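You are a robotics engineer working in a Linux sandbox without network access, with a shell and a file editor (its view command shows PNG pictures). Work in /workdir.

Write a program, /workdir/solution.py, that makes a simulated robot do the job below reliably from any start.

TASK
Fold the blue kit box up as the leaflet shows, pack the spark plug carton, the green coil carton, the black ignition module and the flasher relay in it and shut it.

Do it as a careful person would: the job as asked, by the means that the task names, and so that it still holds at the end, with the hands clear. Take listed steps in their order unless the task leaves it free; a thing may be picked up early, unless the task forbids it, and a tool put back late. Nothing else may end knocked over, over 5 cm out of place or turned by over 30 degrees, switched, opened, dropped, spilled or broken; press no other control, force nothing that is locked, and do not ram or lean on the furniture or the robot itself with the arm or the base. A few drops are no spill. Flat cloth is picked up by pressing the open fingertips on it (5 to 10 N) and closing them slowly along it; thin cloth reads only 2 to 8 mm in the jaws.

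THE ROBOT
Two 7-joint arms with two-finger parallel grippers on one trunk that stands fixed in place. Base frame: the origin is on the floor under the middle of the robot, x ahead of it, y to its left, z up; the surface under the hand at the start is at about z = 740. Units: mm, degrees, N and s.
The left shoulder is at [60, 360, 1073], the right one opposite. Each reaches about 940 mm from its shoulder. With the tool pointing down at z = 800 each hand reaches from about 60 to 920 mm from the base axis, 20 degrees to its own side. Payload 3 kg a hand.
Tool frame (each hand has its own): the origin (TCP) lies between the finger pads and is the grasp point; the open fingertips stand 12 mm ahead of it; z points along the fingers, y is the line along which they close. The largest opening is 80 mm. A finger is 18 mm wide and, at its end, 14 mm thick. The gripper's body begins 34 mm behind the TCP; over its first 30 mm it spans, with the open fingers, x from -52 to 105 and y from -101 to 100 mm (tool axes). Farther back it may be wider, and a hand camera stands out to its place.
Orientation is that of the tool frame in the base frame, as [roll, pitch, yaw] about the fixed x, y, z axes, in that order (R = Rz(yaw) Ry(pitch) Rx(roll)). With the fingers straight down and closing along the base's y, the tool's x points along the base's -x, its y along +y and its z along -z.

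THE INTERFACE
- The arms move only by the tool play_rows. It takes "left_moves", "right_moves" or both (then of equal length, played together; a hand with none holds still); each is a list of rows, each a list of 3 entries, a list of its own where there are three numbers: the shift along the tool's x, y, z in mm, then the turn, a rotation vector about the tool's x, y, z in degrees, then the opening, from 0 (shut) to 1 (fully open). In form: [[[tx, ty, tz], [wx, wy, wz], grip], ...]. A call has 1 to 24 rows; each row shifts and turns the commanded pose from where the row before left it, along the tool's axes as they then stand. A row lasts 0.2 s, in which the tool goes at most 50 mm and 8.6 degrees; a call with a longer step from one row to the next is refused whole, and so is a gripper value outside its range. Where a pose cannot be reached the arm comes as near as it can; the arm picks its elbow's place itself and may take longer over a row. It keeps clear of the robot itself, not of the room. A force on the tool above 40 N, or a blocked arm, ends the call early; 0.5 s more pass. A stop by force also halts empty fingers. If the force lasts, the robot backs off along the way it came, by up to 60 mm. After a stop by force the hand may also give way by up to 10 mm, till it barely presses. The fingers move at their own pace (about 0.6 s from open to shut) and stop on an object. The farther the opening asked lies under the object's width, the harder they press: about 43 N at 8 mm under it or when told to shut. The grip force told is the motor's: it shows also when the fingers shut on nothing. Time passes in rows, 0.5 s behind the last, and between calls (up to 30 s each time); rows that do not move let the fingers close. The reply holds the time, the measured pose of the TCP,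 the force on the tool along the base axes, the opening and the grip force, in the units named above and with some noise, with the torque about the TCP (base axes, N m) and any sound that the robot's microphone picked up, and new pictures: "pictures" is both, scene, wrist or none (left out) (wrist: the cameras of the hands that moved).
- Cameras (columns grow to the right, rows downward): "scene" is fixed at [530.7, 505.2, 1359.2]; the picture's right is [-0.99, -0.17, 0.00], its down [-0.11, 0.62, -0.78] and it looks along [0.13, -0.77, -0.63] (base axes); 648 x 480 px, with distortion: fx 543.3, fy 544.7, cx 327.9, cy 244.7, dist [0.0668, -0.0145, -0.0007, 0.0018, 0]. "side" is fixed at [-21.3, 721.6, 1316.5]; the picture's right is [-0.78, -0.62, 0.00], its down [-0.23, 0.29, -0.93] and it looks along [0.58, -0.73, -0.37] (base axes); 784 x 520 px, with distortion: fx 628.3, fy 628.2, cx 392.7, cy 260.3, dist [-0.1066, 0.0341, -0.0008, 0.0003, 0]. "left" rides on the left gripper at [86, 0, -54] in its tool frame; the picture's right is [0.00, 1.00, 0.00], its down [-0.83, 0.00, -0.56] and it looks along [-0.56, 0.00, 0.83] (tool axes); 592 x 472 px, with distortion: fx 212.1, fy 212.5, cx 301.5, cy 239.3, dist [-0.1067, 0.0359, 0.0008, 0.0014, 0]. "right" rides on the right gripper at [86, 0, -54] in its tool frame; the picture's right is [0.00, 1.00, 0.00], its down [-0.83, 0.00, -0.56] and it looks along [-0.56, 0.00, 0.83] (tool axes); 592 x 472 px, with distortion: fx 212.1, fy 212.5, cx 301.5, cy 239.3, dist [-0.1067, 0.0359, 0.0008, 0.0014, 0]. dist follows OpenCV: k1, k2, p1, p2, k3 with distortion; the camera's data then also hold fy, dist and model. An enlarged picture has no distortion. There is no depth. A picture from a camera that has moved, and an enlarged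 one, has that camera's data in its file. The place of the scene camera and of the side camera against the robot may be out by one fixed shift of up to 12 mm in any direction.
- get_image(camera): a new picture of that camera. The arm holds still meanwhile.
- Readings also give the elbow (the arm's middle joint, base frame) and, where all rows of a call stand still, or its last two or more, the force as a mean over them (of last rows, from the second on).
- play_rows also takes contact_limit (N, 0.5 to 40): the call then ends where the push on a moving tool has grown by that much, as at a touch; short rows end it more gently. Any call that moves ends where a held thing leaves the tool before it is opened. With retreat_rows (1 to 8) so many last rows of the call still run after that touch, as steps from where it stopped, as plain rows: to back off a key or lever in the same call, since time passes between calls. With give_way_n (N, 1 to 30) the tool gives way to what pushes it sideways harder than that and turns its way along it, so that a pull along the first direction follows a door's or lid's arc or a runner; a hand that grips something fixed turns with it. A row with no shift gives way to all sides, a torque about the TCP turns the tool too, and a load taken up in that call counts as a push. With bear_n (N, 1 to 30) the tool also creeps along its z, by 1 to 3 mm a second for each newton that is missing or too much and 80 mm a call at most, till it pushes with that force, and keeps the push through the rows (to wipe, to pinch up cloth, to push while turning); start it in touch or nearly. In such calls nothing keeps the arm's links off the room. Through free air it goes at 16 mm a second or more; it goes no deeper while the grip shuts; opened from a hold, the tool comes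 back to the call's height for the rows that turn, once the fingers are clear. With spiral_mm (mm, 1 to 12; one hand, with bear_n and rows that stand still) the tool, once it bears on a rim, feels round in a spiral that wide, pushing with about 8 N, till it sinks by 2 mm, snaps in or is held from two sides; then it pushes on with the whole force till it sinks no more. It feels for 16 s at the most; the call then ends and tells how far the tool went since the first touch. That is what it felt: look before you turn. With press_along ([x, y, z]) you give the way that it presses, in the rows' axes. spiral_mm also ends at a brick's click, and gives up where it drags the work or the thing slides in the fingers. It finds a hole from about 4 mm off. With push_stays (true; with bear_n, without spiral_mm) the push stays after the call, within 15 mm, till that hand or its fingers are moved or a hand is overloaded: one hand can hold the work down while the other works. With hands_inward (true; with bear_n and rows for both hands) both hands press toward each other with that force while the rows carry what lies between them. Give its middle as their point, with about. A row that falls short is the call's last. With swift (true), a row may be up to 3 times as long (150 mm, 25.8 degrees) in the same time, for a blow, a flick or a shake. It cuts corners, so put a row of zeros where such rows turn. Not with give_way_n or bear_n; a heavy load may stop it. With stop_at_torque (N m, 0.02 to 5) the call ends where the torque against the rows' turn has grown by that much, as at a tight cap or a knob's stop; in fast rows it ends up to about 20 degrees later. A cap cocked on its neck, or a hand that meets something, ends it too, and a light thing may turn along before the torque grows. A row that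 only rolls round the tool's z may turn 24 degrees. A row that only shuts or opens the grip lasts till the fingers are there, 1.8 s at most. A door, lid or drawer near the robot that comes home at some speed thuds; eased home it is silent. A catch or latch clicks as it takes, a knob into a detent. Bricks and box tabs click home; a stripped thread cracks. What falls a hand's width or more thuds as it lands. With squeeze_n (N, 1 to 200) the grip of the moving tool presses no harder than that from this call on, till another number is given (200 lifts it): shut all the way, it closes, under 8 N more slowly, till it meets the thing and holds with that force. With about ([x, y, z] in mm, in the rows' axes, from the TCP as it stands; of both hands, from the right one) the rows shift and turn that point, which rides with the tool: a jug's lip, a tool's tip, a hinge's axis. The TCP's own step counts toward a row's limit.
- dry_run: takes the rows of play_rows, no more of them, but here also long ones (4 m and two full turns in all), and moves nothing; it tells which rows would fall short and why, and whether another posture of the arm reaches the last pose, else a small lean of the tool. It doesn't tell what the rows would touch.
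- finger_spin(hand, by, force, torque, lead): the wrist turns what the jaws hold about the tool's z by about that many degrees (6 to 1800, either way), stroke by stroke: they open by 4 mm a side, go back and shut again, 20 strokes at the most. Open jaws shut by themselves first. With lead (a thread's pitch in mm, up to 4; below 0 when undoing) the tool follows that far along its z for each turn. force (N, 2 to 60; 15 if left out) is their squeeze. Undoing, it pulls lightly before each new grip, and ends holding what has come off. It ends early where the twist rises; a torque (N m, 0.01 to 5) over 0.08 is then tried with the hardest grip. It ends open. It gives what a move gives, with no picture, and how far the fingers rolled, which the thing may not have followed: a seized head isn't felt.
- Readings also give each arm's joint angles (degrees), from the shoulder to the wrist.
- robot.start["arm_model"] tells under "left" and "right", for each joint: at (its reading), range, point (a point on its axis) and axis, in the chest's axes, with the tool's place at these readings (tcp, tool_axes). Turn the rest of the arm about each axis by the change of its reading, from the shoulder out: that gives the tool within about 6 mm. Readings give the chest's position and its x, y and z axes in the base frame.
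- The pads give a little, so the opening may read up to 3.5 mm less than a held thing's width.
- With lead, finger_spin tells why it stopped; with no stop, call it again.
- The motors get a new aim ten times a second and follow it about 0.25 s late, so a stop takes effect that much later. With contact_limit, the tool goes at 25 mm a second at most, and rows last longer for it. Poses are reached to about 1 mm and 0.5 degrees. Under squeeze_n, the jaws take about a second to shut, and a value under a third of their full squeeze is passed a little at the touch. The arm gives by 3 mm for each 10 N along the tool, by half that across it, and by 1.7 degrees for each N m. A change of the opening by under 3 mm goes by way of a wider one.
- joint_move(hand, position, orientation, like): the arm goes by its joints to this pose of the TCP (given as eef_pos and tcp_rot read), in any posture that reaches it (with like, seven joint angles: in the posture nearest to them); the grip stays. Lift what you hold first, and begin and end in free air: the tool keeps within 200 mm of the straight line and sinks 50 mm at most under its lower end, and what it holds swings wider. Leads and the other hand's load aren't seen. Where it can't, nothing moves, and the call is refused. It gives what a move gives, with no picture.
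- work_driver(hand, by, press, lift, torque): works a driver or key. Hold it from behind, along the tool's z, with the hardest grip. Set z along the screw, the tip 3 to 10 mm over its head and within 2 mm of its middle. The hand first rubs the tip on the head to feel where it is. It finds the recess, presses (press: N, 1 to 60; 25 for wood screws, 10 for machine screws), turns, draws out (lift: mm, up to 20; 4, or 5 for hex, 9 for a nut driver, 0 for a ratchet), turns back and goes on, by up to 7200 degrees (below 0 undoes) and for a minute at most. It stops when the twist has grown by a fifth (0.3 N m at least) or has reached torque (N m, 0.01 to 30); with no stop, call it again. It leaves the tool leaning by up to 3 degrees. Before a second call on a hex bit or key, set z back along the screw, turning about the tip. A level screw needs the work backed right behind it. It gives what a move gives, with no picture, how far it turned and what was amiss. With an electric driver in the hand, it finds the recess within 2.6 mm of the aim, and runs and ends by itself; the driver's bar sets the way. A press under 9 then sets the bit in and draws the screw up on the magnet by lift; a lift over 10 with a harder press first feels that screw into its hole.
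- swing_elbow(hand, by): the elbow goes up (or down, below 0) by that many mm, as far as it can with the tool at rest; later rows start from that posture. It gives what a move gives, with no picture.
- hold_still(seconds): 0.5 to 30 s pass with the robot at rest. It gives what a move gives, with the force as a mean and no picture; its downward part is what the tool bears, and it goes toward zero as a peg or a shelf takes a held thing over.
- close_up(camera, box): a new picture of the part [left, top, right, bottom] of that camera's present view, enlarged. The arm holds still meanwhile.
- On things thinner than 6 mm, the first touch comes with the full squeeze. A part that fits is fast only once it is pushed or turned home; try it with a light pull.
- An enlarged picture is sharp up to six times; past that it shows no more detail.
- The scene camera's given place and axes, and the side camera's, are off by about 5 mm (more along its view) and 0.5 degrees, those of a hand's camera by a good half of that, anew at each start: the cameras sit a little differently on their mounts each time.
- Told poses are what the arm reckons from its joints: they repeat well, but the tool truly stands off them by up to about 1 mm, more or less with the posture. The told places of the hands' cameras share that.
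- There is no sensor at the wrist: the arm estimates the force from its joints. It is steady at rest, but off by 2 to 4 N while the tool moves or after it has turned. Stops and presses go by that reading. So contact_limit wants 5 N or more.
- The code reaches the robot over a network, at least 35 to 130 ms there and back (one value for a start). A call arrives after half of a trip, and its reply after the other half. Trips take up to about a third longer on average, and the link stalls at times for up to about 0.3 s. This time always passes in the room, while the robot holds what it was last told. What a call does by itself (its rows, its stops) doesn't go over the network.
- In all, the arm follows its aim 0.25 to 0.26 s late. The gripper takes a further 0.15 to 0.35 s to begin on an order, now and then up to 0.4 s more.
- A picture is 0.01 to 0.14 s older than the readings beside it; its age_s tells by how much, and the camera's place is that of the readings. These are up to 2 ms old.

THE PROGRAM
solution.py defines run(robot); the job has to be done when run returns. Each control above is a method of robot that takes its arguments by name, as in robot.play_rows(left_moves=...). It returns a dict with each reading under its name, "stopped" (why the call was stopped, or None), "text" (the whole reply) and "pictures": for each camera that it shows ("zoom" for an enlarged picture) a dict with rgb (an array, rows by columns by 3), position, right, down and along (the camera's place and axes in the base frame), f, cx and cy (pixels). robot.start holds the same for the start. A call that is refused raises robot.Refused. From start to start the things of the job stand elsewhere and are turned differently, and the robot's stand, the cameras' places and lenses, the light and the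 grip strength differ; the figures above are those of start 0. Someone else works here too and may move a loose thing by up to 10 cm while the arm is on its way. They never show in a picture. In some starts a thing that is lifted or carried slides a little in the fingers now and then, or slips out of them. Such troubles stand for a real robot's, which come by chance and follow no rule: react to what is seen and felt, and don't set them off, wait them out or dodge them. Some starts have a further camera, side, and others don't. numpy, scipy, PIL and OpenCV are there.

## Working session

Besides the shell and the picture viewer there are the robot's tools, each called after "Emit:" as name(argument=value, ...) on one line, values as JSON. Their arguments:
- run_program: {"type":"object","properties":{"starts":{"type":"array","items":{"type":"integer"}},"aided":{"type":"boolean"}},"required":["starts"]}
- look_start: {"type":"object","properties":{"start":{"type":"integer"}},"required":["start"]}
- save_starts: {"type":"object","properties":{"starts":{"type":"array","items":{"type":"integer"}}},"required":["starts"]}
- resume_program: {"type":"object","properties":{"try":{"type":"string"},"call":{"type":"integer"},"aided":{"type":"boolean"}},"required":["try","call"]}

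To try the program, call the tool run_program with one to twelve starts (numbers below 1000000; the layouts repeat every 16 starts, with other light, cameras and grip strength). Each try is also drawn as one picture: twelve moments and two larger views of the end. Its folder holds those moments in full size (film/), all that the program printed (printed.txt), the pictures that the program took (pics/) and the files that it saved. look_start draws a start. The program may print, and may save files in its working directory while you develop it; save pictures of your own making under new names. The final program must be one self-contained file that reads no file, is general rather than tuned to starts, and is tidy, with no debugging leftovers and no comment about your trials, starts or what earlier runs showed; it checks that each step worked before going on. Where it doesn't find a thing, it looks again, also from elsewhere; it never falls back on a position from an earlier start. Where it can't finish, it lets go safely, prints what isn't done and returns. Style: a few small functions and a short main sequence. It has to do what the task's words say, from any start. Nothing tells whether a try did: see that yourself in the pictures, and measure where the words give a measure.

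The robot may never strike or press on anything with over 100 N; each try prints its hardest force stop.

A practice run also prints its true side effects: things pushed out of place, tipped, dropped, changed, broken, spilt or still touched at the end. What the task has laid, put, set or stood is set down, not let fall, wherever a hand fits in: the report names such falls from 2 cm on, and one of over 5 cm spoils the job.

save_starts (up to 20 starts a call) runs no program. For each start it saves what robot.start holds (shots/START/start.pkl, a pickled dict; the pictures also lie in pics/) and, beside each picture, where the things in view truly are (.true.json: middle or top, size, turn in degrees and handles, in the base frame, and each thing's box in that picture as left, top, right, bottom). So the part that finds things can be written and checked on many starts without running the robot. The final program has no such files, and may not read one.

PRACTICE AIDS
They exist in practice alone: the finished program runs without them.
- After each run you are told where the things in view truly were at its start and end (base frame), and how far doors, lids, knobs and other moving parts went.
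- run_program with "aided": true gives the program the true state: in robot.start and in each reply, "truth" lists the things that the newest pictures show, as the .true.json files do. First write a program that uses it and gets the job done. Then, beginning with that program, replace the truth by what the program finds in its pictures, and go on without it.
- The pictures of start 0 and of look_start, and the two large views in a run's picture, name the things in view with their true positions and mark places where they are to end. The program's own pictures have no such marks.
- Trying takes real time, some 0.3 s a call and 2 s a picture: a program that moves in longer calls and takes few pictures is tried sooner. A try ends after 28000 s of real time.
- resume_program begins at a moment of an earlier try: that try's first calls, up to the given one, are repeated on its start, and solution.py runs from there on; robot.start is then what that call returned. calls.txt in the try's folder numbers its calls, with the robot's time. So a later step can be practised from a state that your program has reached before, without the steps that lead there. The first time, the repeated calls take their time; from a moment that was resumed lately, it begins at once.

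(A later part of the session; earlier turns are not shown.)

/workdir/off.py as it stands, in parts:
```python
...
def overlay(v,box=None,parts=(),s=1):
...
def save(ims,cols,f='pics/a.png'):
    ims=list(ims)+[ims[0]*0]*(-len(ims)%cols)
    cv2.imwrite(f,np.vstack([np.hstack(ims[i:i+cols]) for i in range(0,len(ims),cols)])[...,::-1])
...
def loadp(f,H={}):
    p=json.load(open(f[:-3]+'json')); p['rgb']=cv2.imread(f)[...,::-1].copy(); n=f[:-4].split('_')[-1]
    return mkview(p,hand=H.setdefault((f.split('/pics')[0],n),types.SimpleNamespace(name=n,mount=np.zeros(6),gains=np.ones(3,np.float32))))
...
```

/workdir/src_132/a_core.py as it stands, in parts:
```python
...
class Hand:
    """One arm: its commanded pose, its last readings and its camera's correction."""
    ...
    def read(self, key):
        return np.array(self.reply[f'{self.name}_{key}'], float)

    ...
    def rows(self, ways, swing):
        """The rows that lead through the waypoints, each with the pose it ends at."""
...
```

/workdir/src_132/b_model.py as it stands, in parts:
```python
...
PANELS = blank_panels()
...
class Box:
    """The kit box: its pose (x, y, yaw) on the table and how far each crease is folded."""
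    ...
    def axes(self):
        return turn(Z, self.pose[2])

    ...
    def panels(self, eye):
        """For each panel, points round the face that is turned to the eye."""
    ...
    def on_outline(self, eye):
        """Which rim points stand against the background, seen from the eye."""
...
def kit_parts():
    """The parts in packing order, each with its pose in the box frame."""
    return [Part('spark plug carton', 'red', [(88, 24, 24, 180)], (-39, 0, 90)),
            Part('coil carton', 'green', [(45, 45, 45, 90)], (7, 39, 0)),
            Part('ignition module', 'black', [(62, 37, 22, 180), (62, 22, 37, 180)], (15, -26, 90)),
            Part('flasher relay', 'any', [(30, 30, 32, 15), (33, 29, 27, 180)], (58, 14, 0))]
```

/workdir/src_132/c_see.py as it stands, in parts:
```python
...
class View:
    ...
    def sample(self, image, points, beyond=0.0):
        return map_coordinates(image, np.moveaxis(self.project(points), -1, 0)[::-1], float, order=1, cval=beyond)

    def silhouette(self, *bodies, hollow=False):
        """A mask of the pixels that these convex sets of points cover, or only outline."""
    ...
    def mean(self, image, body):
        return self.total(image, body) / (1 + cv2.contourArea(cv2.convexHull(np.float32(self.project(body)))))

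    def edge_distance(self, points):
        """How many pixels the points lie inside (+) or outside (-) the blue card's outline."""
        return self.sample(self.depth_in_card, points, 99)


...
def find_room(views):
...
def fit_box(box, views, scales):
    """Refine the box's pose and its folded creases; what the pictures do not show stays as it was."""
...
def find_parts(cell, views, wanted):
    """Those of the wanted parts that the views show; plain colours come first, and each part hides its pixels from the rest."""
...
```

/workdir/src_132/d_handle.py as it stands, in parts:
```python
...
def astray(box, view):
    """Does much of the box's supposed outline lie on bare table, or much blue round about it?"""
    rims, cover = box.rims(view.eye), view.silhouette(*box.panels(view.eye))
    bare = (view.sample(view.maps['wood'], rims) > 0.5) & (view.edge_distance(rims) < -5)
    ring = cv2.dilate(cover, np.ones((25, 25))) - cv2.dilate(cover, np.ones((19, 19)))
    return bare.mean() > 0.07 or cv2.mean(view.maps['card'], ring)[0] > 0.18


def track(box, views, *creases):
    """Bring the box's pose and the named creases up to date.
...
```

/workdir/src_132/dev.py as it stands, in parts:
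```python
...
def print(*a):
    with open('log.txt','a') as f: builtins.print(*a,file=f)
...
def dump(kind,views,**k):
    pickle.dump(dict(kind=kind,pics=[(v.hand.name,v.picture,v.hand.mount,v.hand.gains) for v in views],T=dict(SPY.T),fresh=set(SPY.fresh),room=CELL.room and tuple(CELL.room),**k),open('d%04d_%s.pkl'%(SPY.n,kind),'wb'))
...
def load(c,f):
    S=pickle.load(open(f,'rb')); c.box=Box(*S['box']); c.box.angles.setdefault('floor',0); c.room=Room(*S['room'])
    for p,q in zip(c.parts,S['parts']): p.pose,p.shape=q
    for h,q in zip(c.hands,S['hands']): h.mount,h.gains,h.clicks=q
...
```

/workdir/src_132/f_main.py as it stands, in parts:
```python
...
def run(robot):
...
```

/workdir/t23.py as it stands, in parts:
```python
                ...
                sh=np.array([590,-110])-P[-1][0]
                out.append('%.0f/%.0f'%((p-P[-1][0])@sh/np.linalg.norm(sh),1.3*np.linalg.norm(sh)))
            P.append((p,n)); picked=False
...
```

View /workdir/runs/132_start310/film.png

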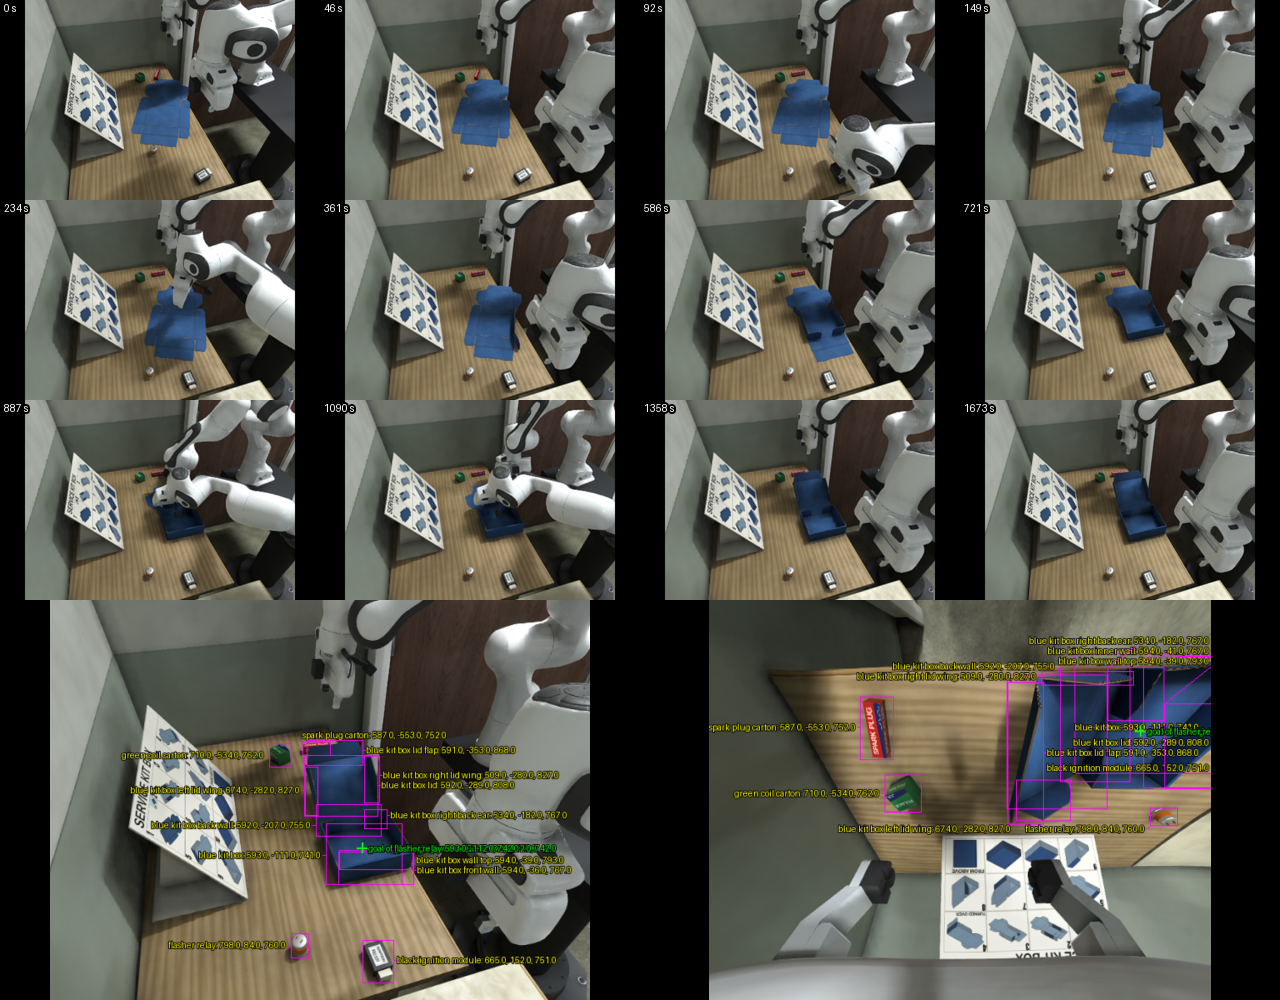

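```bash
cd /workdir; tail -130 runs/132_start310/calls.txt | awk '{printf "%s:%s ",$1,substr($4,1,4)}'; echo; ls runs/132_start310/pics/*.png | xargs -n1 basename | tr '\n' ' '; cat mc.py
```

```text
955:get_ 956:play 957:play 958:get_ 959:get_ 960:play 961:play 962:dry_ 963:dry_ 964:dry_ 965:play 966:play 967:get_ 968:dry_ 969:play 970:play 971:play 972:play 973:play 974:play 975:play 976:play 977:play 978:play 979:get_ 980:get_ 981:play 982:play 983:get_ 984:get_ 985:play 986:play 987:dry_ 988:dry_ 989:dry_ 990:play 991:join 992:join 993:play 994:get_ 995:dry_ 996:play 997:play 998:play 999:play 1000:play 1001:play 1002:play 1003:play 1004:join 1005:play 1006:play 1007:get_ 1008:get_ 1009:play 1010:play 1011:get_ 1012:get_ 1013:play 1014:play 1015:dry_ 1016:dry_ 1017:dry_ 1018:play 1019:play 1020:get_ 1021:dry_ 1022:play 1023:play 1024:play 1025:play 1026:play 1027:play 1028:play 1029:play 1030:play 1031:play 1032:get_ 1033:get_ 1034:play 1035:play 1036:get_ 1037:get_ 1038:play 1039:play 1040:dry_ 1041:dry_ 1042:dry_ 1043:play 1044:join 1045:join 1046:play 1047:get_ 1048:dry_ 1049:play 1050:play 1051:play 1052:play 1053:play 1054:play 1055:play 1056:play 1057:play 1058:play 1059:get_ 1060:get_ 1061:play 1062:play 1063:get_ 1064:get_ 1065:play 1066:play 1067:dry_ 1068:dry_ 1069:dry_ 1070:play 1071:play 1072:get_ 1073:dry_ 1074:play 1075:play 1076:play 1077:play 1078:play 1079:play 1080:play 1081:play 1082:join 1083:play 1084:play 
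000_left.png 000_right.png 000_scene.png 000_side.png 013_left.png 014_right.png 030_left.png 049_left.png 050_right.png 063_right.png 087_left.png 088_right.png 096_left.png 1007_right.png 1019_left.png 1020_right.png 1024_left.png 1025_right.png 1033_right.png 1045_left.png 1046_right.png 1049_left.png 1050_right.png 1060_right.png 1074_left.png 1075_right.png 1078_left.png 1079_right.png 1087_right.png 1099_left.png 1100_right.png 1103_left.png 1104_right.png 1115_right.png 1127_left.png 1128_right.png 1131_left.png 1132_right.png 1140_right.png 131_left.png 132_right.png 154_left.png 155_right.png 176_left.png 177_right.png 179_left.png 180_right.png 209_left.png 239_left.png 249_left.png 261_right.png 270_right.png 278_right.png 294_left.png 295_right.png 308_right.png 329_right.png 340_left.png 341_right.png 361_left.png 362_right.png 375_right.png 389_right.png 400_left.png 401_right.png 419_left.png 436_left.png 439_left.png 464_left.png 479_left.png 480_right.png 500_left.png 524_left.png 589_left.png 601_left.png 602_right.png 614_left.png 626_right.png 635_right.png 638_right.png 646_right.png 664_left.png 665_right.png 686_right.png 702_right.png 710_left.png 766_right.png 778_left.png 779_right.png 782_left.png 783_right.png 799_left.png 824_right.png 840_right.png 843_right.png 857_right.png 860_right.png 878_right.png 898_left.png 899_right.png 919_left.png 920_right.png 931_left.png 977_right.png 992_left.png 993_right.png 996_left.png 997_right.png import sys,glob,multiprocessing as mp,collections
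exec(''.join(open(f).read() for f in sorted(glob.glob('src/[a-f]_*.py'))))
class FH(Hand):
    def __init__(s,n): s.name,s.side=n,1 if n=='left' else -1; s.place=np.array([583,200*s.side,1000.]); s.axes=tool(-X); s.gap=80; s.w=80
    def read(s,k): return s.w
    def reaches(s,way): return np.linalg.norm(way.place-300*way.axes[:,2]-(60,360*s.side,1073))<=770
def scene(seed):
    g=np.random.default_rng(seed); c=Cell.__new__(Cell); c.left,c.right=c.hands=FH('left'),FH('right'); c.g=g; c.log=[]
    wall=g.uniform(-700,-630); e=wall+g.uniform(120,365); c.room=Room(502,1027,wall,wall+g.uniform(888,906),502+g.uniform(322,367),e,e+470)
    while True:
        flip=g.random()<.15
        c.box=Box((502+g.uniform(145,220),wall+g.uniform(440,625)-120*flip,g.uniform(155,200)+180*flip))
        if c.room.on_table(c.box.rims(Z),-45).all() and c.box.rims(Z)[:,0].max()<c.room.easel+5: break
    c.parts=kit_parts(); pts=c.box.rims(Z)[:,:2]; hulls=[np.float32(p[:,:2]) for p in c.box.panels(Z)]
    for p in c.parts:
        anyw=g.random()<.1
        while True:
            y=g.uniform(50,880) if anyw else g.uniform(50,240) if 'carton' in p.name else g.uniform(690,880)
            p.pose=np.array([502+g.uniform(24,385),wall+y,g.uniform(0,360)]); r=p.rim(p.pose)
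            if c.room.on_table(r,0).all() and cdist(r[:,:2],pts).min()>15 and all(cv2.pointPolygonTest(h,tuple(p.pose[:2]),False)<0 for h in hulls) and min(np.hypot(p.pose[0]-60,p.pose[1]-s*360) for s in (1,-1))<860: break
        pts=np.r_[pts,r[:,:2]]
    return c
def survey(c):
    for p in c.loose(): p.pose=p.pose+c.g.normal(0,1,3)
def pick(c,h,p,square):
    w=plan_grasp(c,h,p,p.pose,square); h.place,h.axes=w.place,w.axes; h.w=p.shape[1] if abs(w.axes[:2,1]@polar(1,p.pose[2]))<.7 else p.shape[0]
def put(c,h,p,w):
    if w is None: raise Trouble(f'no room to set the {p.name} down')
    p.pose=carried_pose(h,p,w); c.log.append((p.name[:5],*map(int,p.pose[:2])))
def drag(h,w,s,f):
    if f==7: return
    p=min(C.parts,key=lambda p:np.linalg.norm(p.pose[:2]-w.place[:2])); p.pose[:2]+=0.8*s; C.log.append(('pull',p.name[:5]))
def one(seed):
    global C
    C=c=scene(seed); st='slide'; info=(np.int32(c.room).tolist(),np.int32(c.box.pose).tolist(),[np.int32(p.pose).tolist() for p in c.parts])
    def att(f):
        for k in range(3):
            try: return f()
            except Trouble:
                survey(c)
                if k==2: raise
    def pk():
        for _ in range(14):
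            if c.loose(): relocate(c,c.loose()[0],packing=True)
        if c.loose(): raise Trouble('not packed')
    try:
        att(lambda:slide_blank(c)); st='square'; c.box.angles['near side' if c.box.axes()[0,0]<0 else 'far side']=90; att(lambda:clear_table(c))
        c.box.pose=np.array(WORK_POSE)+(6,-5,0.); c.box.angles.update({n:90 for n in PANELS if n!='floor'}); c.box.angles.update({'back wall':33,'lid':0,'flap':44}); st='pack'
        att(pk)
    except Trouble as e: return seed,st,str(e),info[0],[np.int32(p.pose).tolist() for p in c.loose()],c.log
    return seed,'ok',len(c.log)
if __name__=='__main__':
    cv2.setNumThreads(1)
    with mp.Pool() as P: R=P.map(one,range(int(sys.argv[1])),1)
    print(collections.Counter(r[1:3] for r in R))
    for r in [r for r in R if r[1]!='ok'][:int(sys.argv[2])]: print(str([r[0],r[1],r[2][-22:-5],r[3][2:],r[4],r[5][-3:]]).replace(' ','').replace(chr(39),''))
```

```bash
cd /workdir && cat > t24.py <<'E'
from off import *
P='runs/132_start310/pics/'
V=lambda a:[loadp(P+'%03d_left.png'%a),loadp(P+'%03d_right.png'%(a+1))]
room=find_room(V(13)); print(room)
ims=[]
for n,ang in ((664,dict(bw=0,fl=0,w=0)),(778,dict(bw=33,fl=20,w=0)),(782,dict(bw=33,fl=20,w=0)),(898,dict(bw=8,fl=44,w=90)),(919,dict(bw=8,fl=44,w=90)),(992,dict(bw=34,fl=45,w=90)),(996,dict(bw=34,fl=45,w=90)),(1019,dict(bw=34,fl=45,w=90)),(1024,dict(bw=34,fl=45,w=90))):
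    b=Box((593,-111,179)); b.angles.update({k:90 for k in PANELS if k!='floor'}); b.angles.update({'back wall':ang['bw'],'lid':0,'flap':ang['fl'],'near wing':ang['w'],'far wing':ang['w']})
    vs=V(n); parts=kit_parts(); c=types.SimpleNamespace(parts=parts,room=room)
    print(n,[astray(b,v) for v in vs],end=' ')
    try: track(b,vs); print(b.pose,{k:int(a) for k,a in b.angles.items() if a!=90})
    except Trouble as e: print(e)
    F=find_parts(c,vs,set(parts)); print('   ',[(p.name[:5],np.int32(p.pose).tolist()) for p in F])
    if n in (778,992,996): ims+=[overlay(v,b,parts) for v in vs]
save(ims,2)
E
python3 t24.py
```

```text
Room(front=np.float64(505.0), rear=np.float64(1027.0), wall=np.float64(-702.0), end=np.float64(207.0), easel=np.float64(872.0), easel_from=np.float64(-508.0), easel_to=np.float64(-32.0))
664 [False, False] [ 597.42 -121.98  178.32] {'floor': 0, 'back wall': 0, 'lid': 0, 'flap': 0, 'near wing': 0, 'far wing': 0}
    [('coil ', [717, -540, 22]), ('ignit', [670, 151, 90]), ('flash', [799, 81, 22]), ('spark', [590, -569, 1])]
778 [False, np.True_] [ 599.95 -123.97  178.03] {'floor': 0, 'back wall': 33, 'lid': 0, 'flap': 20, 'near wing': 0, 'far wing': 0}
    [('spark', [590, -570, 0]), ('coil ', [717, -541, 20]), ('flash', [797, 81, -9]), ('ignit', [668, 152, 88])]
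782 [False, True] [ 600.25 -117.74  178.37] {'floor': 0, 'back wall': 33, 'lid': 0, 'flap': 20, 'near wing': 0, 'far wing': 0}
    [('spark', [587, -568, 0]), ('ignit', [669, 152, 89]), ('coil ', [715, -540, 21]), ('flash', [797, 83, 3])]
898 [np.True_, np.True_] [ 602.01 -119.11  177.08] {'floor': 0, 'back wall': 8, 'lid': 0, 'flap': 44}
    [('flash', [796, 81, 16]), ('ignit', [668, 152, 90]), ('spark', [590, -569, 1]), ('coil ', [717, -541, 21])]
919 [False, False] [ 594.97 -108.87  179.39] {'floor': 0, 'back wall': 8, 'lid': 0, 'flap': 44}
    [('coil ', [717, -540, 21]), ('ignit', [671, 152, 86]), ('flash', [797, 81, 3]), ('spark', [590, -569, 0])]
992 [False, False] [ 595.16 -110.12  179.39] {'floor': 0, 'back wall': 34, 'lid': 0, 'flap': 45}
    [('coil ', [717, -541, 21]), ('spark', [590, -569, 1]), ('flash', [795, 81, -15]), ('ignit', [669, 152, 90])]
996 [False, False] [ 596.57 -109.22  179.3 ] {'floor': 0, 'back wall': 34, 'lid': 0, 'flap': 45}
    [('ignit', [667, 153, 93]), ('flash', [797, 82, 15]), ('coil ', [715, -540, 21]), ('spark', [587, -568, 0])]
1019 [False, False] [ 595.27 -109.72  179.29] {'floor': 0, 'back wall': 34, 'lid': 0, 'flap': 45}
    [('spark', [591, -568, -1]), ('flash', [796, 81, 3]), ('ignit', [670, 152, 90]), ('coil ', [717, -540, 22])]
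1024 [False, False] [ 595.91 -109.61  179.24] {'floor': 0, 'back wall': 34, 'lid': 0, 'flap': 45}
    [('spark', [587, -567, -1]), ('ignit', [669, 152, 93]), ('coil ', [715, -540, 22]), ('flash', [797, 82, -16])]
```

View /workdir/pics/a.png

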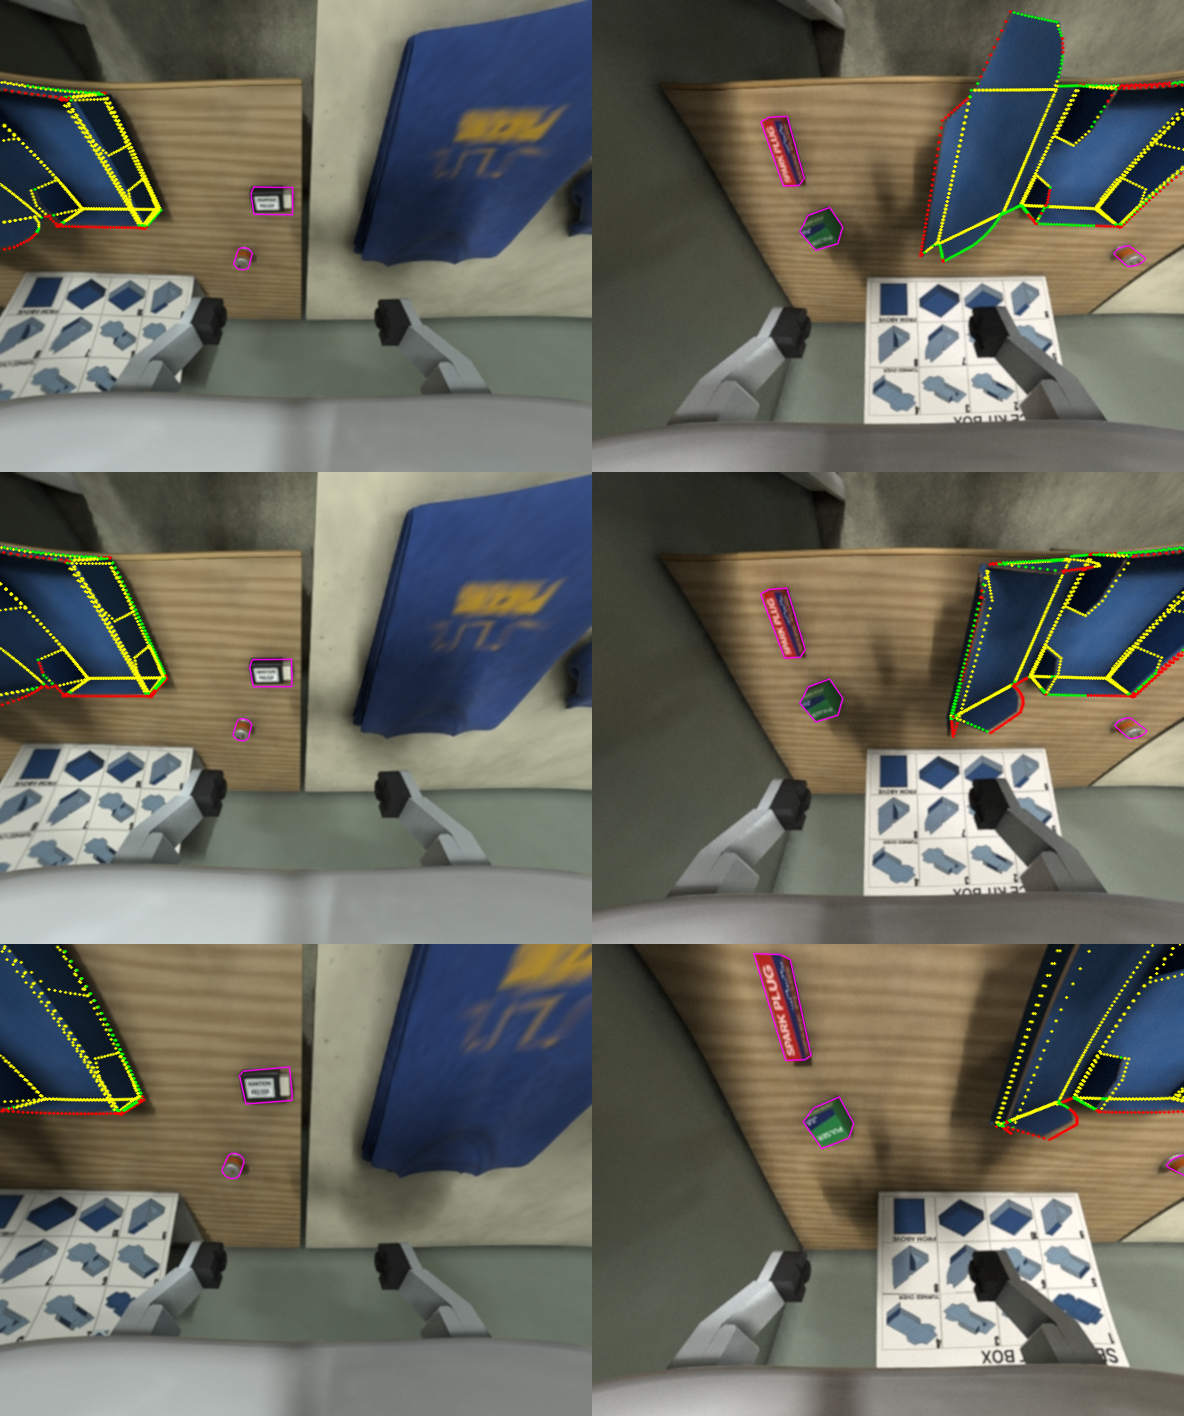

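```bash
cd /workdir && cat > replay.py <<'E'
# replay.py RUNDIR [src] : feeds a run's recorded pictures through the real code
import sys,glob,json,types,pickle
SRC=sys.argv[2] if len(sys.argv)>2 else 'src'
exec(''.join(open(f).read() for f in sorted(glob.glob(SRC+'/[a-f]_*.py'))))
np.set_printoptions(precision=1,suppress=True,linewidth=250); cv2.setNumThreads(1)
PICS=sorted((f for f in glob.glob('runs/%s/pics/*.png'%sys.argv[1]) if not f.split('/')[-1].startswith('000')),key=lambda f:int(f.split('/')[-1].split('_')[0]))
SHORT={n:''.join(w[0] for w in n.split()).upper() if ' ' in n else n for n in PANELS}; SHORT.update({'far wing':'FWG','near wing':'NWG'})
class R:
    class Refused(Exception): pass
    start={h+k:v for h in('left_','right_') for k,v in dict(width=80,eef_pos=[600,0,1000],tcp_rot=[180,0,180]).items()}
    def get_image(s,camera):
        global LASTP
        f=PICS.pop(0); LASTP=f.split('/')[-1][:-4]; assert camera in LASTP,(camera,f)
        p=json.load(open(f[:-3]+'json')); p['rgb']=cv2.imread(f)[...,::-1].copy(); return {'pictures':{camera:p}}
    def hold_still(s,**k): pass
def play(plans,swing=8,roaming=False,**o):
    for h,w in plans.items(): h.place,h.axes,h.gap=h.rows(w,swing)[-1][1]; h.clicks=2
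Hand.undrift=lambda s:None
Hand.reaches=lambda s,way: np.linalg.norm(way.place-300*way.axes[:,2]-(60,360*s.side,1073))<=770
_pick=pick
def pick(c,h,p,square): h.reply={h.name+'_width':p.shape[1]}; _pick(c,h,p,square); print('pick',p.name,p.pose,square)
_as=astray; AS=[]
def astray(box,view):
    rims,cover=box.rims(view.eye),view.silhouette(*box.panels(view.eye))
    bare=(view.sample(view.maps['wood'],rims)>0.5)&(view.edge_distance(rims)<-5)
    ring=cv2.dilate(cover,np.ones((25,25)))-cv2.dilate(cover,np.ones((19,19)))
    AS.append('%.0f/%.0f'%(100*bare.mean(),100*cv2.mean(view.maps['card'],ring)[0])); return _as(box,view)
_track=track
def track(box,views,*cr):
    AS.clear(); pickle.dump(dict(pose=box.pose,angles=dict(box.angles),creases=cr,pics=[(v.hand.name,v.picture,v.hand.mount,v.hand.gains) for v in views]),open('/tmp/rp_%s_%s.pkl'%(sys.argv[1],LASTP),'wb'))
    try: _track(box,views,*cr)
    except Trouble: AS.append('FAIL'); raise
    finally: print(LASTP,box.pose,*AS,'|',*['%s=%.0f'%(SHORT[n],a) for n,a in box.angles.items() if abs(a)>3 and abs(a-90)>5],flush=True)
_fm=fit_mount
def fit_mount(h,b,v): _fm(h,b,v); print('mount',h.name,np.round(h.mount,2).tolist())
run(R())
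E
timeout 560 python3 replay.py 132_start310 2>&1 | cut -c1-170
```

```text
014_right [ 662.4 -209.3  156.7] 26/22 0/0 0/0 |
pick flasher relay [761.6  -8.6   0. ] False
050_right [ 662.5 -209.2  156.7] 0/0 0/0 |
pick spark plug carton [ 599.6 -544.    62.2] False
088_right [ 662.4 -209.4  156.8] 0/0 0/0 |
pick ignition module [610.  146.5  11.2] False
132_right [ 662.5 -209.4  156.8] 0/0 0/0 |
155_right [ 619.6 -146.3  156.5] 0/0 0/0 |
177_right [ 615.3 -124.9  156.2] 0/0 0/0 |
180_right [ 615.2 -125.   156.2] 0/0 0/0 |
mount left [1.35, -1.04, -6.95, -0.23, -0.06, 0.06]
mount right [5.54, -3.61, 0.23, -0.24, -0.55, 1.76]
295_right [ 615.6 -116.8  156. ] 1/0 0/0 |
308_right [ 616.2 -124.5  154.3] 0/0 |
329_right [ 614.7 -124.3  155. ] 0/0 | NFE=-15 NBE=-18
341_right [ 617.7 -118.2  156.5] 1/0 1/0 | NFE=-15 NBE=-18
362_right [ 592.8 -114.4  180.4] 1/0 0/0 | NFE=-15 NBE=-18
375_right [ 592.4 -113.2  178.3] 0/0 | NFE=-15 NBE=-18
389_right [ 593.3 -114.2  177.4] 0/0 | NFE=-15 NBE=-18 FFE=-20 FBE=-23
401_right [ 592.7 -114.9  179.7] 0/5 3/0 | NFE=-15 NBE=-18 FFE=-20 FBE=-23
419_left [ 593.3 -114.8  178.7] 0/0 | NFE=-20 NBE=-18 FFE=-20 FBE=-23
436_left [ 594.3 -114.7  178.4] 1/0 | NBE=-18 FFE=-20 FBE=-23
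439_left [ 594.6 -114.8  178.4] 1/0 | NBE=-18 FFE=-24 FBE=-23
464_left [ 595.9 -113.9  178.1] 1/0 | NBE=-18 FBE=-23
480_right [ 594.2 -116.2  179.5] 1/0 1/0 | NBE=-18 FBE=-23
500_left [ 595.3 -115.4  178. ] 0/0 | NBE=-18 FBE=-23
524_left [ 595.2 -115.   178.1] 0/0 | FW=19 NBE=-18 FBE=-23
589_left [ 595.7 -118.7  177.5] 0/0 | IW=40 NBE=-18 FBE=-23
602_right [ 593.8 -117.7  179.1] 0/0 1/0 | NBE=-18 FBE=-23
614_left [ 595.4 -118.6  177.6] 0/0 | NBE=-18 FBE=-23
626_right [ 596.3 -118.1  176.2] 0/0 | NBE=-21 FBE=-23
635_right [ 597.2 -117.7  175.9] 0/0 | FBE=-23
638_right [ 597. -118.  176.] 0/0 | FBE=-22
646_right [ 598.2 -119.   175.5] 0/0 |
665_right [ 604.5 -115.7  176.7] 7/0 0/0 |
686_right [ 601.9 -119.3  176.4] 0/0 |
702_right [ 602.8 -119.7  176.3] 0/0 | flap=20
710_left [ 597.  -119.8  177.4] 0/0 | flap=20
766_right [ 605.8 -120.9  176.1] 0/0 | BW=36 flap=20
779_right [ 605.8 -120.9  176.1] 8/0 7/0 8/0 FAIL | BW=36 flap=20
783_right [ 605.3 -119.9  176.6] 6/0 0/0 | BW=36 flap=20
799_left [ 597.7 -120.9  177.1] 0/0 | BW=36 flap=20
824_right [ 603.1 -121.4  176.3] 0/0 | flap=20
840_right [ 603.9 -121.9  176.5] 0/0 | flap=20
843_right [ 602.  -122.6  176.7] 0/0 | flap=20
857_right [ 604.6 -122.2  176. ] 0/0 | flap=20
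860_right [ 604.9 -121.9  175.9] 0/0 | flap=22
878_right [ 605.6 -123.1  175.6] 0/0 | flap=51
899_right [ 608.9 -122.6  176.5] 5/0 0/0 | flap=51
920_right [ 593.3 -109.7  181.1] 1/0 0/0 | flap=51
931_left [ 592.1 -111.9  179.4] 0/0 | flap=51
977_right [ 601.7 -111.7  177.8] 0/0 | BW=37 flap=46
993_right [ 601.7 -111.7  177.8] 8/1 7/0 7/0 FAIL | BW=37 flap=46
997_right [ 618.9 -202.6   87.8] 7/0 5/65 0/0 1/13 | FW=109 IW=101 BW=39 lid=105 flap=48 NS=-33 NFE=104 NBE=-20 NWG=80 FS=63 FWG=98
pick spark plug carton [ 585.5 -559.4   -1.5] True
1020_right [ 618.9 -202.6   87.8] 8/6 15/4 12/3 FAIL | FW=109 IW=101 BW=39 lid=105 flap=48 NS=-33 NFE=104 NBE=-20 NWG=80 FS=63 FWG=98
1025_right [ 620.4 -203.1   87.8] 0/0 1/13 | FW=109 IW=101 BW=39 lid=105 flap=48 NS=-33 NFE=104 NBE=-20 NWG=80 FS=63 FWG=98
pick spark plug carton [ 586.5 -558.5   -3.8] True
1046_right [ 620.4 -203.1   87.8] 8/6 16/4 11/5 FAIL | FW=109 IW=101 BW=39 lid=105 flap=48 NS=-33 NFE=104 NBE=-20 NWG=80 FS=63 FWG=98
1050_right [ 620.4 -203.2   87.9] 0/0 1/11 | FW=109 IW=101 BW=39 lid=105 flap=48 NS=-33 NFE=104 NBE=-20 NWG=80 FS=63 FWG=98
pick spark plug carton [ 585.5 -557.    -5.2] True
1075_right [ 620.4 -203.2   87.9] 8/7 15/5 13/5 FAIL | FW=109 IW=101 BW=39 lid=105 flap=48 NS=-33 NFE=104 NBE=-20 NWG=80 FS=63 FWG=98
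1079_right [ 621.2 -203.8   87.9] 0/0 1/8 | FW=109 IW=101 BW=39 lid=105 flap=48 NS=-33 NFE=104 NBE=-20 NWG=80 FS=63 FWG=98
pick spark plug carton [ 586.4 -555.4   -6. ] True
1100_right [ 621.2 -203.8   87.9] 8/7 15/5 13/4 FAIL | FW=109 IW=101 BW=39 lid=105 flap=48 NS=-33 NFE=104 NBE=-20 NWG=80 FS=63 FWG=98
1104_right [ 620.2 -202.9   87.8] 0/0 1/12 | FW=109 IW=101 BW=39 lid=105 flap=48 NS=-33 NFE=104 NBE=-20 NWG=80 FS=63 FWG=98
pick spark plug carton [ 586.4 -553.9   -7.5] True
1128_right [ 620.2 -202.9   87.8] 8/6 16/7 10/2 FAIL | FW=109 IW=101 BW=39 lid=105 flap=48 NS=-33 NFE=104 NBE=-20 NWG=80 FS=63 FWG=98
1132_right [ 620.7 -201.9   87.9] 0/0 1/12 | FW=109 IW=101 BW=39 lid=105 flap=48 NS=-33 NFE=104 NBE=-20 NWG=80 FS=63 FWG=98
pick spark plug carton [ 586.4 -552.4   -9. ] True
Stopped: no room to set the spark plug carton down. Not done: packing the parts, shutting the lid.
```

```bash
cd /workdir; cat > t25.py <<'E'
from off import *
P='runs/132_start310/pics/'
ims=[]
vs=[loadp(P+'%03d_right.png'%a) for a in (261,270,278)]
b=Box((615.2,-125,156.2)); ims+=[overlay(v,b) for v in vs]
fit_mount(vs[0].hand,b,vs); print(b.pose,vs[0].hand.mount)
ims+=[overlay(v,b) for v in vs]
ims+=[np.dstack([np.uint8(v.depth_in_card>0)*255,v.maps['wood']*128,v.maps['card']*255]) for v in vs]
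save(ims,3)
E
python3 t25.py; grep -h "mount" runs/1[0-2]*/log.txt | sort -u | python3 -c "
import sys,re,numpy as np
M=np.array([eval(re.search(r'\[[^]]*\]',l).group(0)) for l in sys.stdin]); np.set_printoptions(precision=2,suppress=True); print(len(M),M.mean(0),M.std(0),abs(M).max(0))"
```

```text
[ 614.75 -122.42  155.89] [ 2.02 -4.83 -0.45 -0.28  0.33  0.35]
86 [ 0.92  0.1  -0.26 -0.15 -0.01  0.09] [1.91 1.69 3.22 0.18 0.25 0.26] [4.78 4.22 7.83 0.76 0.66 0.92]
```

View /workdir/pics/a.png

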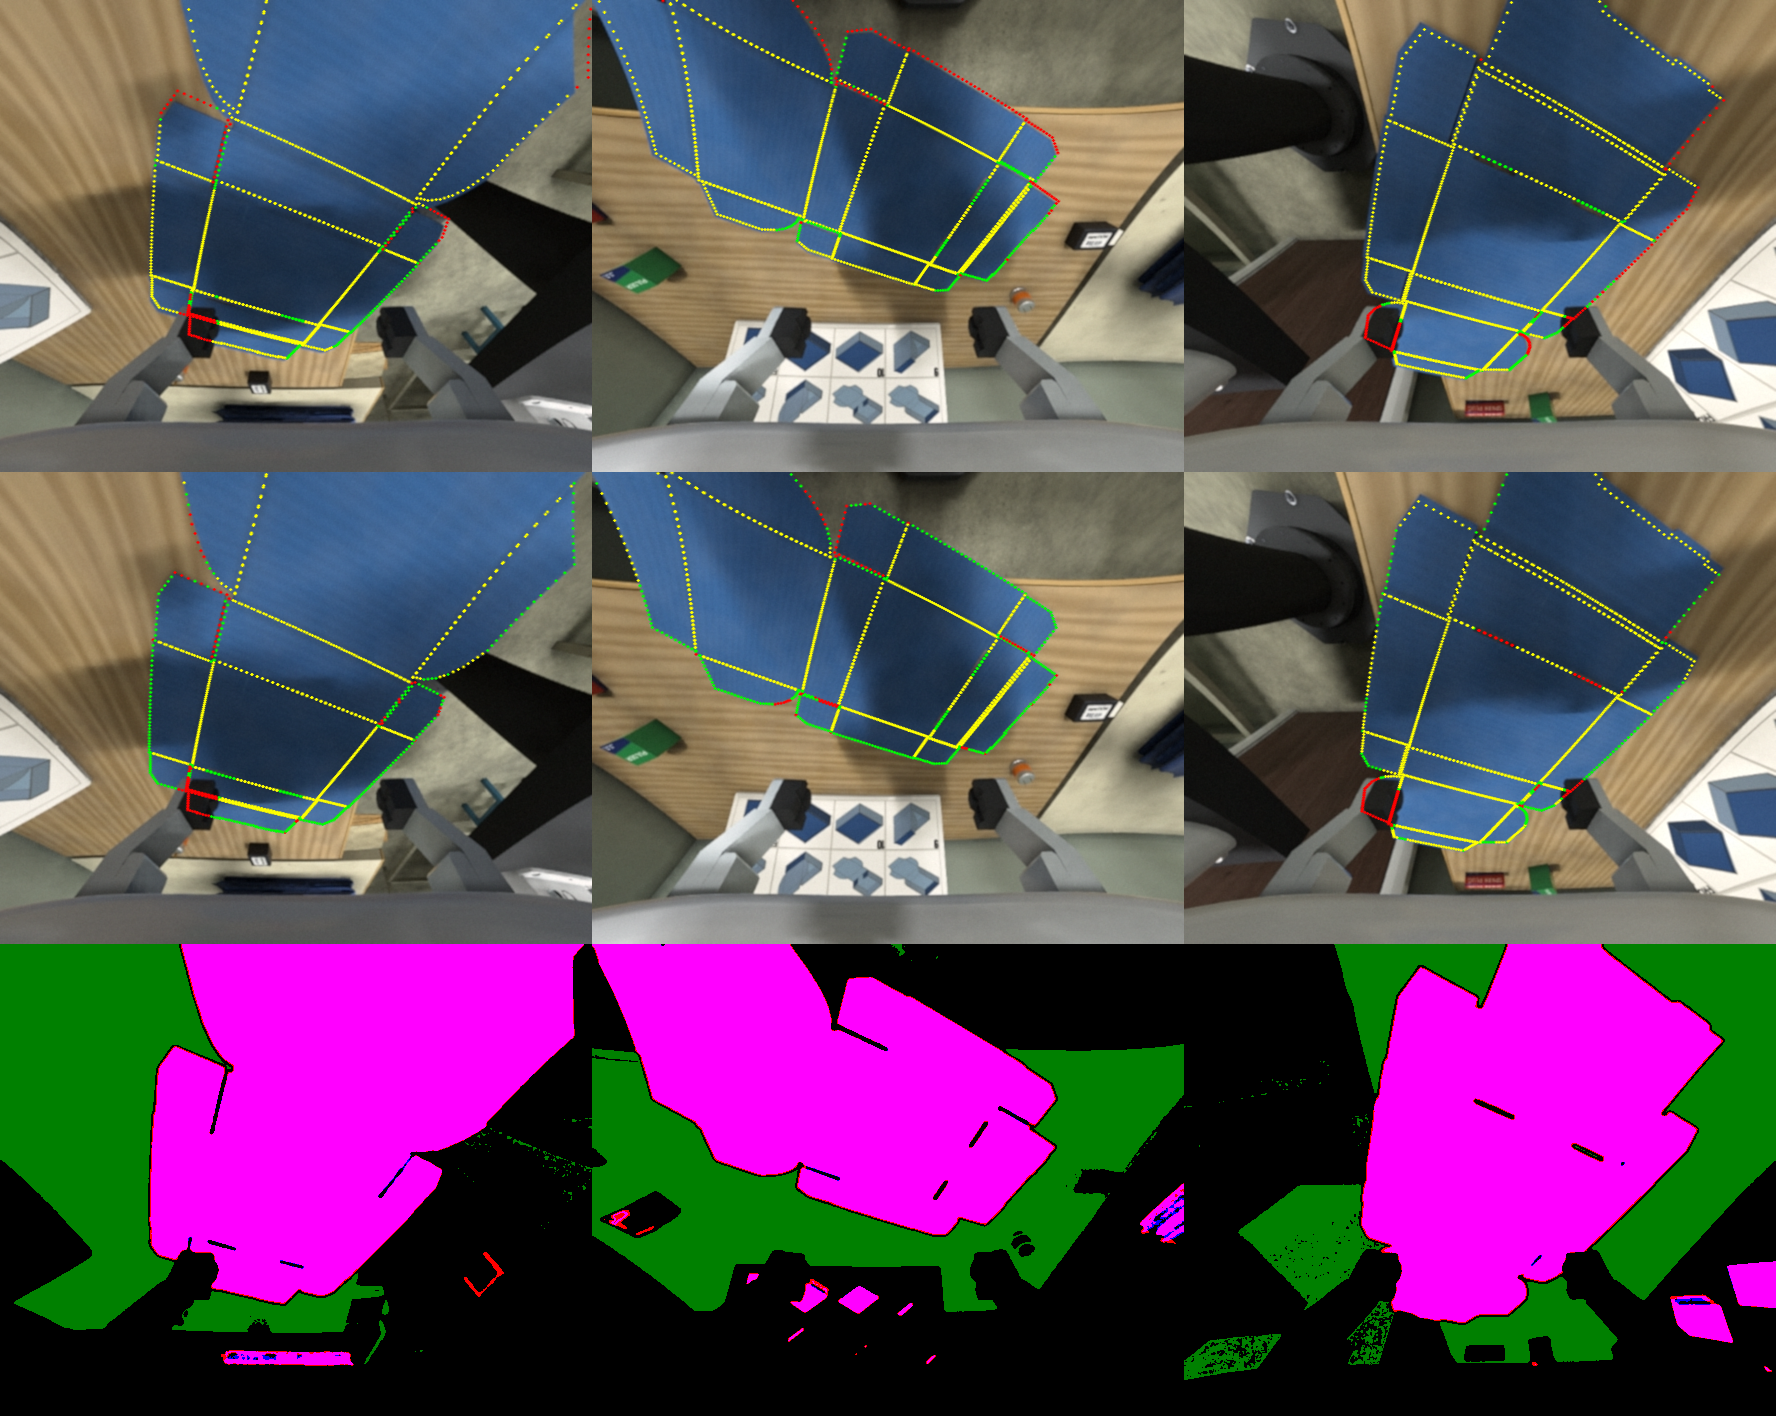

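```bash
cd /workdir && cat > t25.py <<'E'
from off import *
P='runs/132_start310/pics/'
for a,n in ((179,'left'),(180,'right'),(209,'left'),(239,'left'),(249,'left'),(261,'right'),(270,'right'),(278,'right'),(294,'left'),(295,'right')):
    v=loadp(P+'%03d_%s.png'%(a,n)); b=Box((615.2,-125,156.2)); fit_box(b,[v],(10,4,1.5)); d=v.edge_distance(b.rims(v.eye)[b.on_outline(v.eye)]); d=d[abs(d)<50]
    print(a,n,b.pose,v.eye,v.axes[:,0],v.picture.get('age_s'),np.median(abs(d)))
import itertools
vs={a:loadp(P+'%03d_right.png'%a) for a in (180,261,270,278,295)}
for S in ((261,270,278),(261,270),(261,278),(270,278),(180,261,270),(180,261,270,278,295)):
  for p0 in ((615.2,-125,156.2),(614,-119,156),(616,-117,156.5)):
    V=[vs[a] for a in S]; h=V[0].hand; h.mount=np.zeros(6); b=Box(p0); fit_mount(h,b,V)
    o=[]
    for v in vs.values(): d=v.edge_distance(b.rims(v.eye)[b.on_outline(v.eye)]); o.append(np.median(abs(d[abs(d)<50])))
    print(S,b.pose,h.mount,np.array(o))
E
python3 t25.py; sed -n 165,285p runs/132_start310/calls.txt | awk '{printf "%s:%s:%s ",$1,$2,substr($4,1,4)}'; cat runs/132_start310/pics/278_right.json | tr -d ' \n'
```

```text
179 left [ 614.46 -121.79  155.2 ] [ 490.2  199.2 1041.8] [-0.  1.  0.] 0.03 1.0756129466756277
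180 right [ 615.02 -125.11  156.28] [ 490.3 -419.4 1042.1] [ 0.  1. -0.] 0.022 0.3211921073644449
209 left [ 612.92 -117.94  155.56] [ 589.3 -286.8  917.3] [-1.  0. -0.] 0.035 3.950610037919754
239 left [ 620.52 -121.83  155.3 ] [ 504.  -150.5  997.1] [ 0.  1. -0.] 0.023 3.0780642127857645
249 left [ 613.58 -127.85  155.18] [590.4   6.4 916.7] [ 1. -0. -0.] 0.019 3.072186859719112
261 right [ 619.31 -117.65  155.64] [ 590.5 -285.5  916.9] [-1. -0.  0.] 0.047 0.6632553383412088
270 right [ 617.45 -127.11  156.34] [ 504.2 -149.6  997.3] [0. 1. 0.] 0.04 0.5514815921561865
278 right [ 612.74 -121.92  155.89] [591.1   7.9 916.8] [ 1. -0.  0.] 0.04 1.6322302766799668
294 left [ 614.27 -121.87  155.02] [ 490.2  199.4 1041.7] [-0.  1. -0.] 0.05 1.0307607970455703
295 right [ 615.15 -125.01  156.3 ] [ 490.4 -419.6 1041.8] [-0.  1. -0.] 0.041 0.3262956805386639
(261, 270, 278) [ 614.75 -122.42  155.89] [ 2.02 -4.83 -0.45 -0.28  0.33  0.35] [1.12 0.47 0.41 1.21 1.09]
(261, 270, 278) [ 614.77 -122.41  155.84] [ 2.17 -4.84 -0.45 -0.28  0.3   0.38] [1.05 0.46 0.41 1.25 1.01]
(261, 270, 278) [ 614.78 -122.39  155.84] [ 2.17 -4.9  -0.46 -0.29  0.3   0.39] [1.03 0.46 0.4  1.27 1.  ]
(261, 270) [ 614.75 -122.28  156.03] [ 1.76 -5.89 -0.77 -0.51  0.41  0.26] [1.16 0.39 0.34 1.54 1.13]
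(261, 270) [ 614.68 -122.3   156.03] [ 1.9  -5.9  -0.8  -0.5   0.4   0.25] [1.19 0.38 0.34 1.48 1.15]
(261, 270) [ 614.71 -122.28  156.03] [ 1.82 -5.93 -0.79 -0.51  0.41  0.25] [1.17 0.38 0.33 1.5  1.13]
(261, 278) [ 615.39 -120.98  155.87] [ 2.83 -0.96  0.61  0.21  0.08 -0.02] [1.33 0.74 1.8  0.84 1.31]
(261, 278) [ 615.37 -120.96  155.89] [ 2.54 -1.14  0.65  0.19  0.12  0.02] [1.29 0.77 1.76 0.85 1.28]
(261, 278) [ 615.37 -120.95  155.88] [ 2.75 -1.02  0.63  0.21  0.09 -0.02] [1.36 0.77 1.8  0.85 1.33]
(270, 278) [ 616.83 -122.09  155.99] [ 2.32 -0.13  1.59  0.27  0.43  0.22] [1.6  2.97 0.63 0.51 1.59]
(270, 278) [ 616.84 -122.11  155.99] [ 2.36 -0.11  1.61  0.27  0.42  0.22] [1.61 2.93 0.64 0.51 1.59]
(270, 278) [ 616.87 -122.19  155.99] [ 2.4  -0.01  1.64  0.28  0.42  0.21] [1.61 2.79 0.64 0.51 1.61]
(180, 261, 270) [ 615.69 -122.    155.61] [ 1.51 -5.82 -0.51 -0.57  0.27  0.64] [0.34 0.39 0.29 2.08 0.36]
(180, 261, 270) [ 615.67 -122.    155.61] [ 1.57 -5.83 -0.52 -0.57  0.26  0.64] [0.33 0.39 0.29 2.07 0.37]
(180, 261, 270) [ 615.68 -122.    155.61] [ 1.53 -5.85 -0.52 -0.58  0.27  0.64] [0.33 0.39 0.29 2.09 0.37]
(180, 261, 270, 278, 295) [ 615.35 -121.56  155.63] [ 1.92 -4.82 -0.21 -0.35  0.26  0.64] [0.31 0.4  0.5  1.41 0.31]
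(180, 261, 270, 278, 295) [ 615.36 -121.52  155.62] [ 1.96 -4.77 -0.23 -0.34  0.26  0.65] [0.32 0.38 0.49 1.41 0.32]
(180, 261, 270, 278, 295) [ 615.35 -121.54  155.62] [ 1.95 -4.79 -0.24 -0.35  0.27  0.64] [0.32 0.38 0.48 1.41 0.31]
165:189.8:join 166:190.6:join 167:191.4:join 168:192.2:join 169:193.1:join 170:194.1:play 171:194.9:join 172:195.7:join 173:196.6:join 174:197.4:join 175:198.2:join 176:199.0:join 177:199.8:join 178:200.7:join 179:201.5:join 180:201.6:get_ 181:202.9:play 182:204.2:join 183:205.6:join 184:207.3:join 185:208.9:join 186:209.7:join 187:210.5:join 188:211.3:join 189:212.2:join 190:213.0:join 191:214.2:play 192:215.2:join 193:216.3:join 194:217.4:join 195:218.7:join 196:219.8:join 197:220.9:join 198:221.7:join 199:222.5:join 200:223.3:join 201:224.5:play 202:225.5:join 203:226.6:join 204:228.0:join 205:228.9:join 206:230.1:play 207:230.9:play 208:231.0:get_ 209:232.4:play 210:233.6:play 211:235.0:play 212:236.4:join 213:237.5:join 214:238.4:join 215:239.6:play 216:240.5:play 217:240.6:get_ 218:241.9:play 219:243.1:play 220:244.4:play 221:245.8:play 222:246.6:play 223:248.4:play 224:249.6:play 225:250.8:play 226:252.0:play 227:252.8:play 228:252.9:get_ 229:254.2:play 230:255.4:play 231:256.6:join 232:257.5:join 233:258.8:play 234:260.2:play 235:260.9:play 236:261.0:get_ 237:262.4:play 238:263.6:play 239:264.8:play 240:266.0:join 241:266.9:join 242:268.1:play 243:268.9:play 244:269.0:get_ 245:270.3:play 246:271.5:join 247:272.4:join 248:273.7:play 249:274.8:join 250:275.6:join 251:276.8:play 252:277.9:join 253:278.8:join 254:280.0:play 255:281.1:join 256:282.0:join 257:283.6:play 258:286.0:play 259:286.1:get_ 260:286.3:get_ 261:289.5:play 262:291.5:play 263:292.5:play 264:294.3:play 265:295.7:play 266:297.7:play 267:299.0:play 268:300.3:play 269:302.2:join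 270:303.0:play 271:303.8:play 272:303.9:get_ 273:307.3:play 274:308.3:play 275:309.5:join 276:310.6:join 277:314.0:play 278:317.4:play 279:318.6:play 280:324.0:play 281:325.2:play 282:340.8:hold 283:342.8:play 284:344.0:play 285:344.9:play {"position":[591.1,7.9,916.8],"right":[1.0,-0.0039,0.0002],"down":[-0.0034,-0.8247,0.5655],"along":[-0.0022,-0.5655,-0.8247],"f":212.1,"cx":301.5,"cy":239.3,"fy":212.5,"dist":[-0.1067,0.0359,0.0008,0.0014,0],"model":"radial","age_s":0.04}
```

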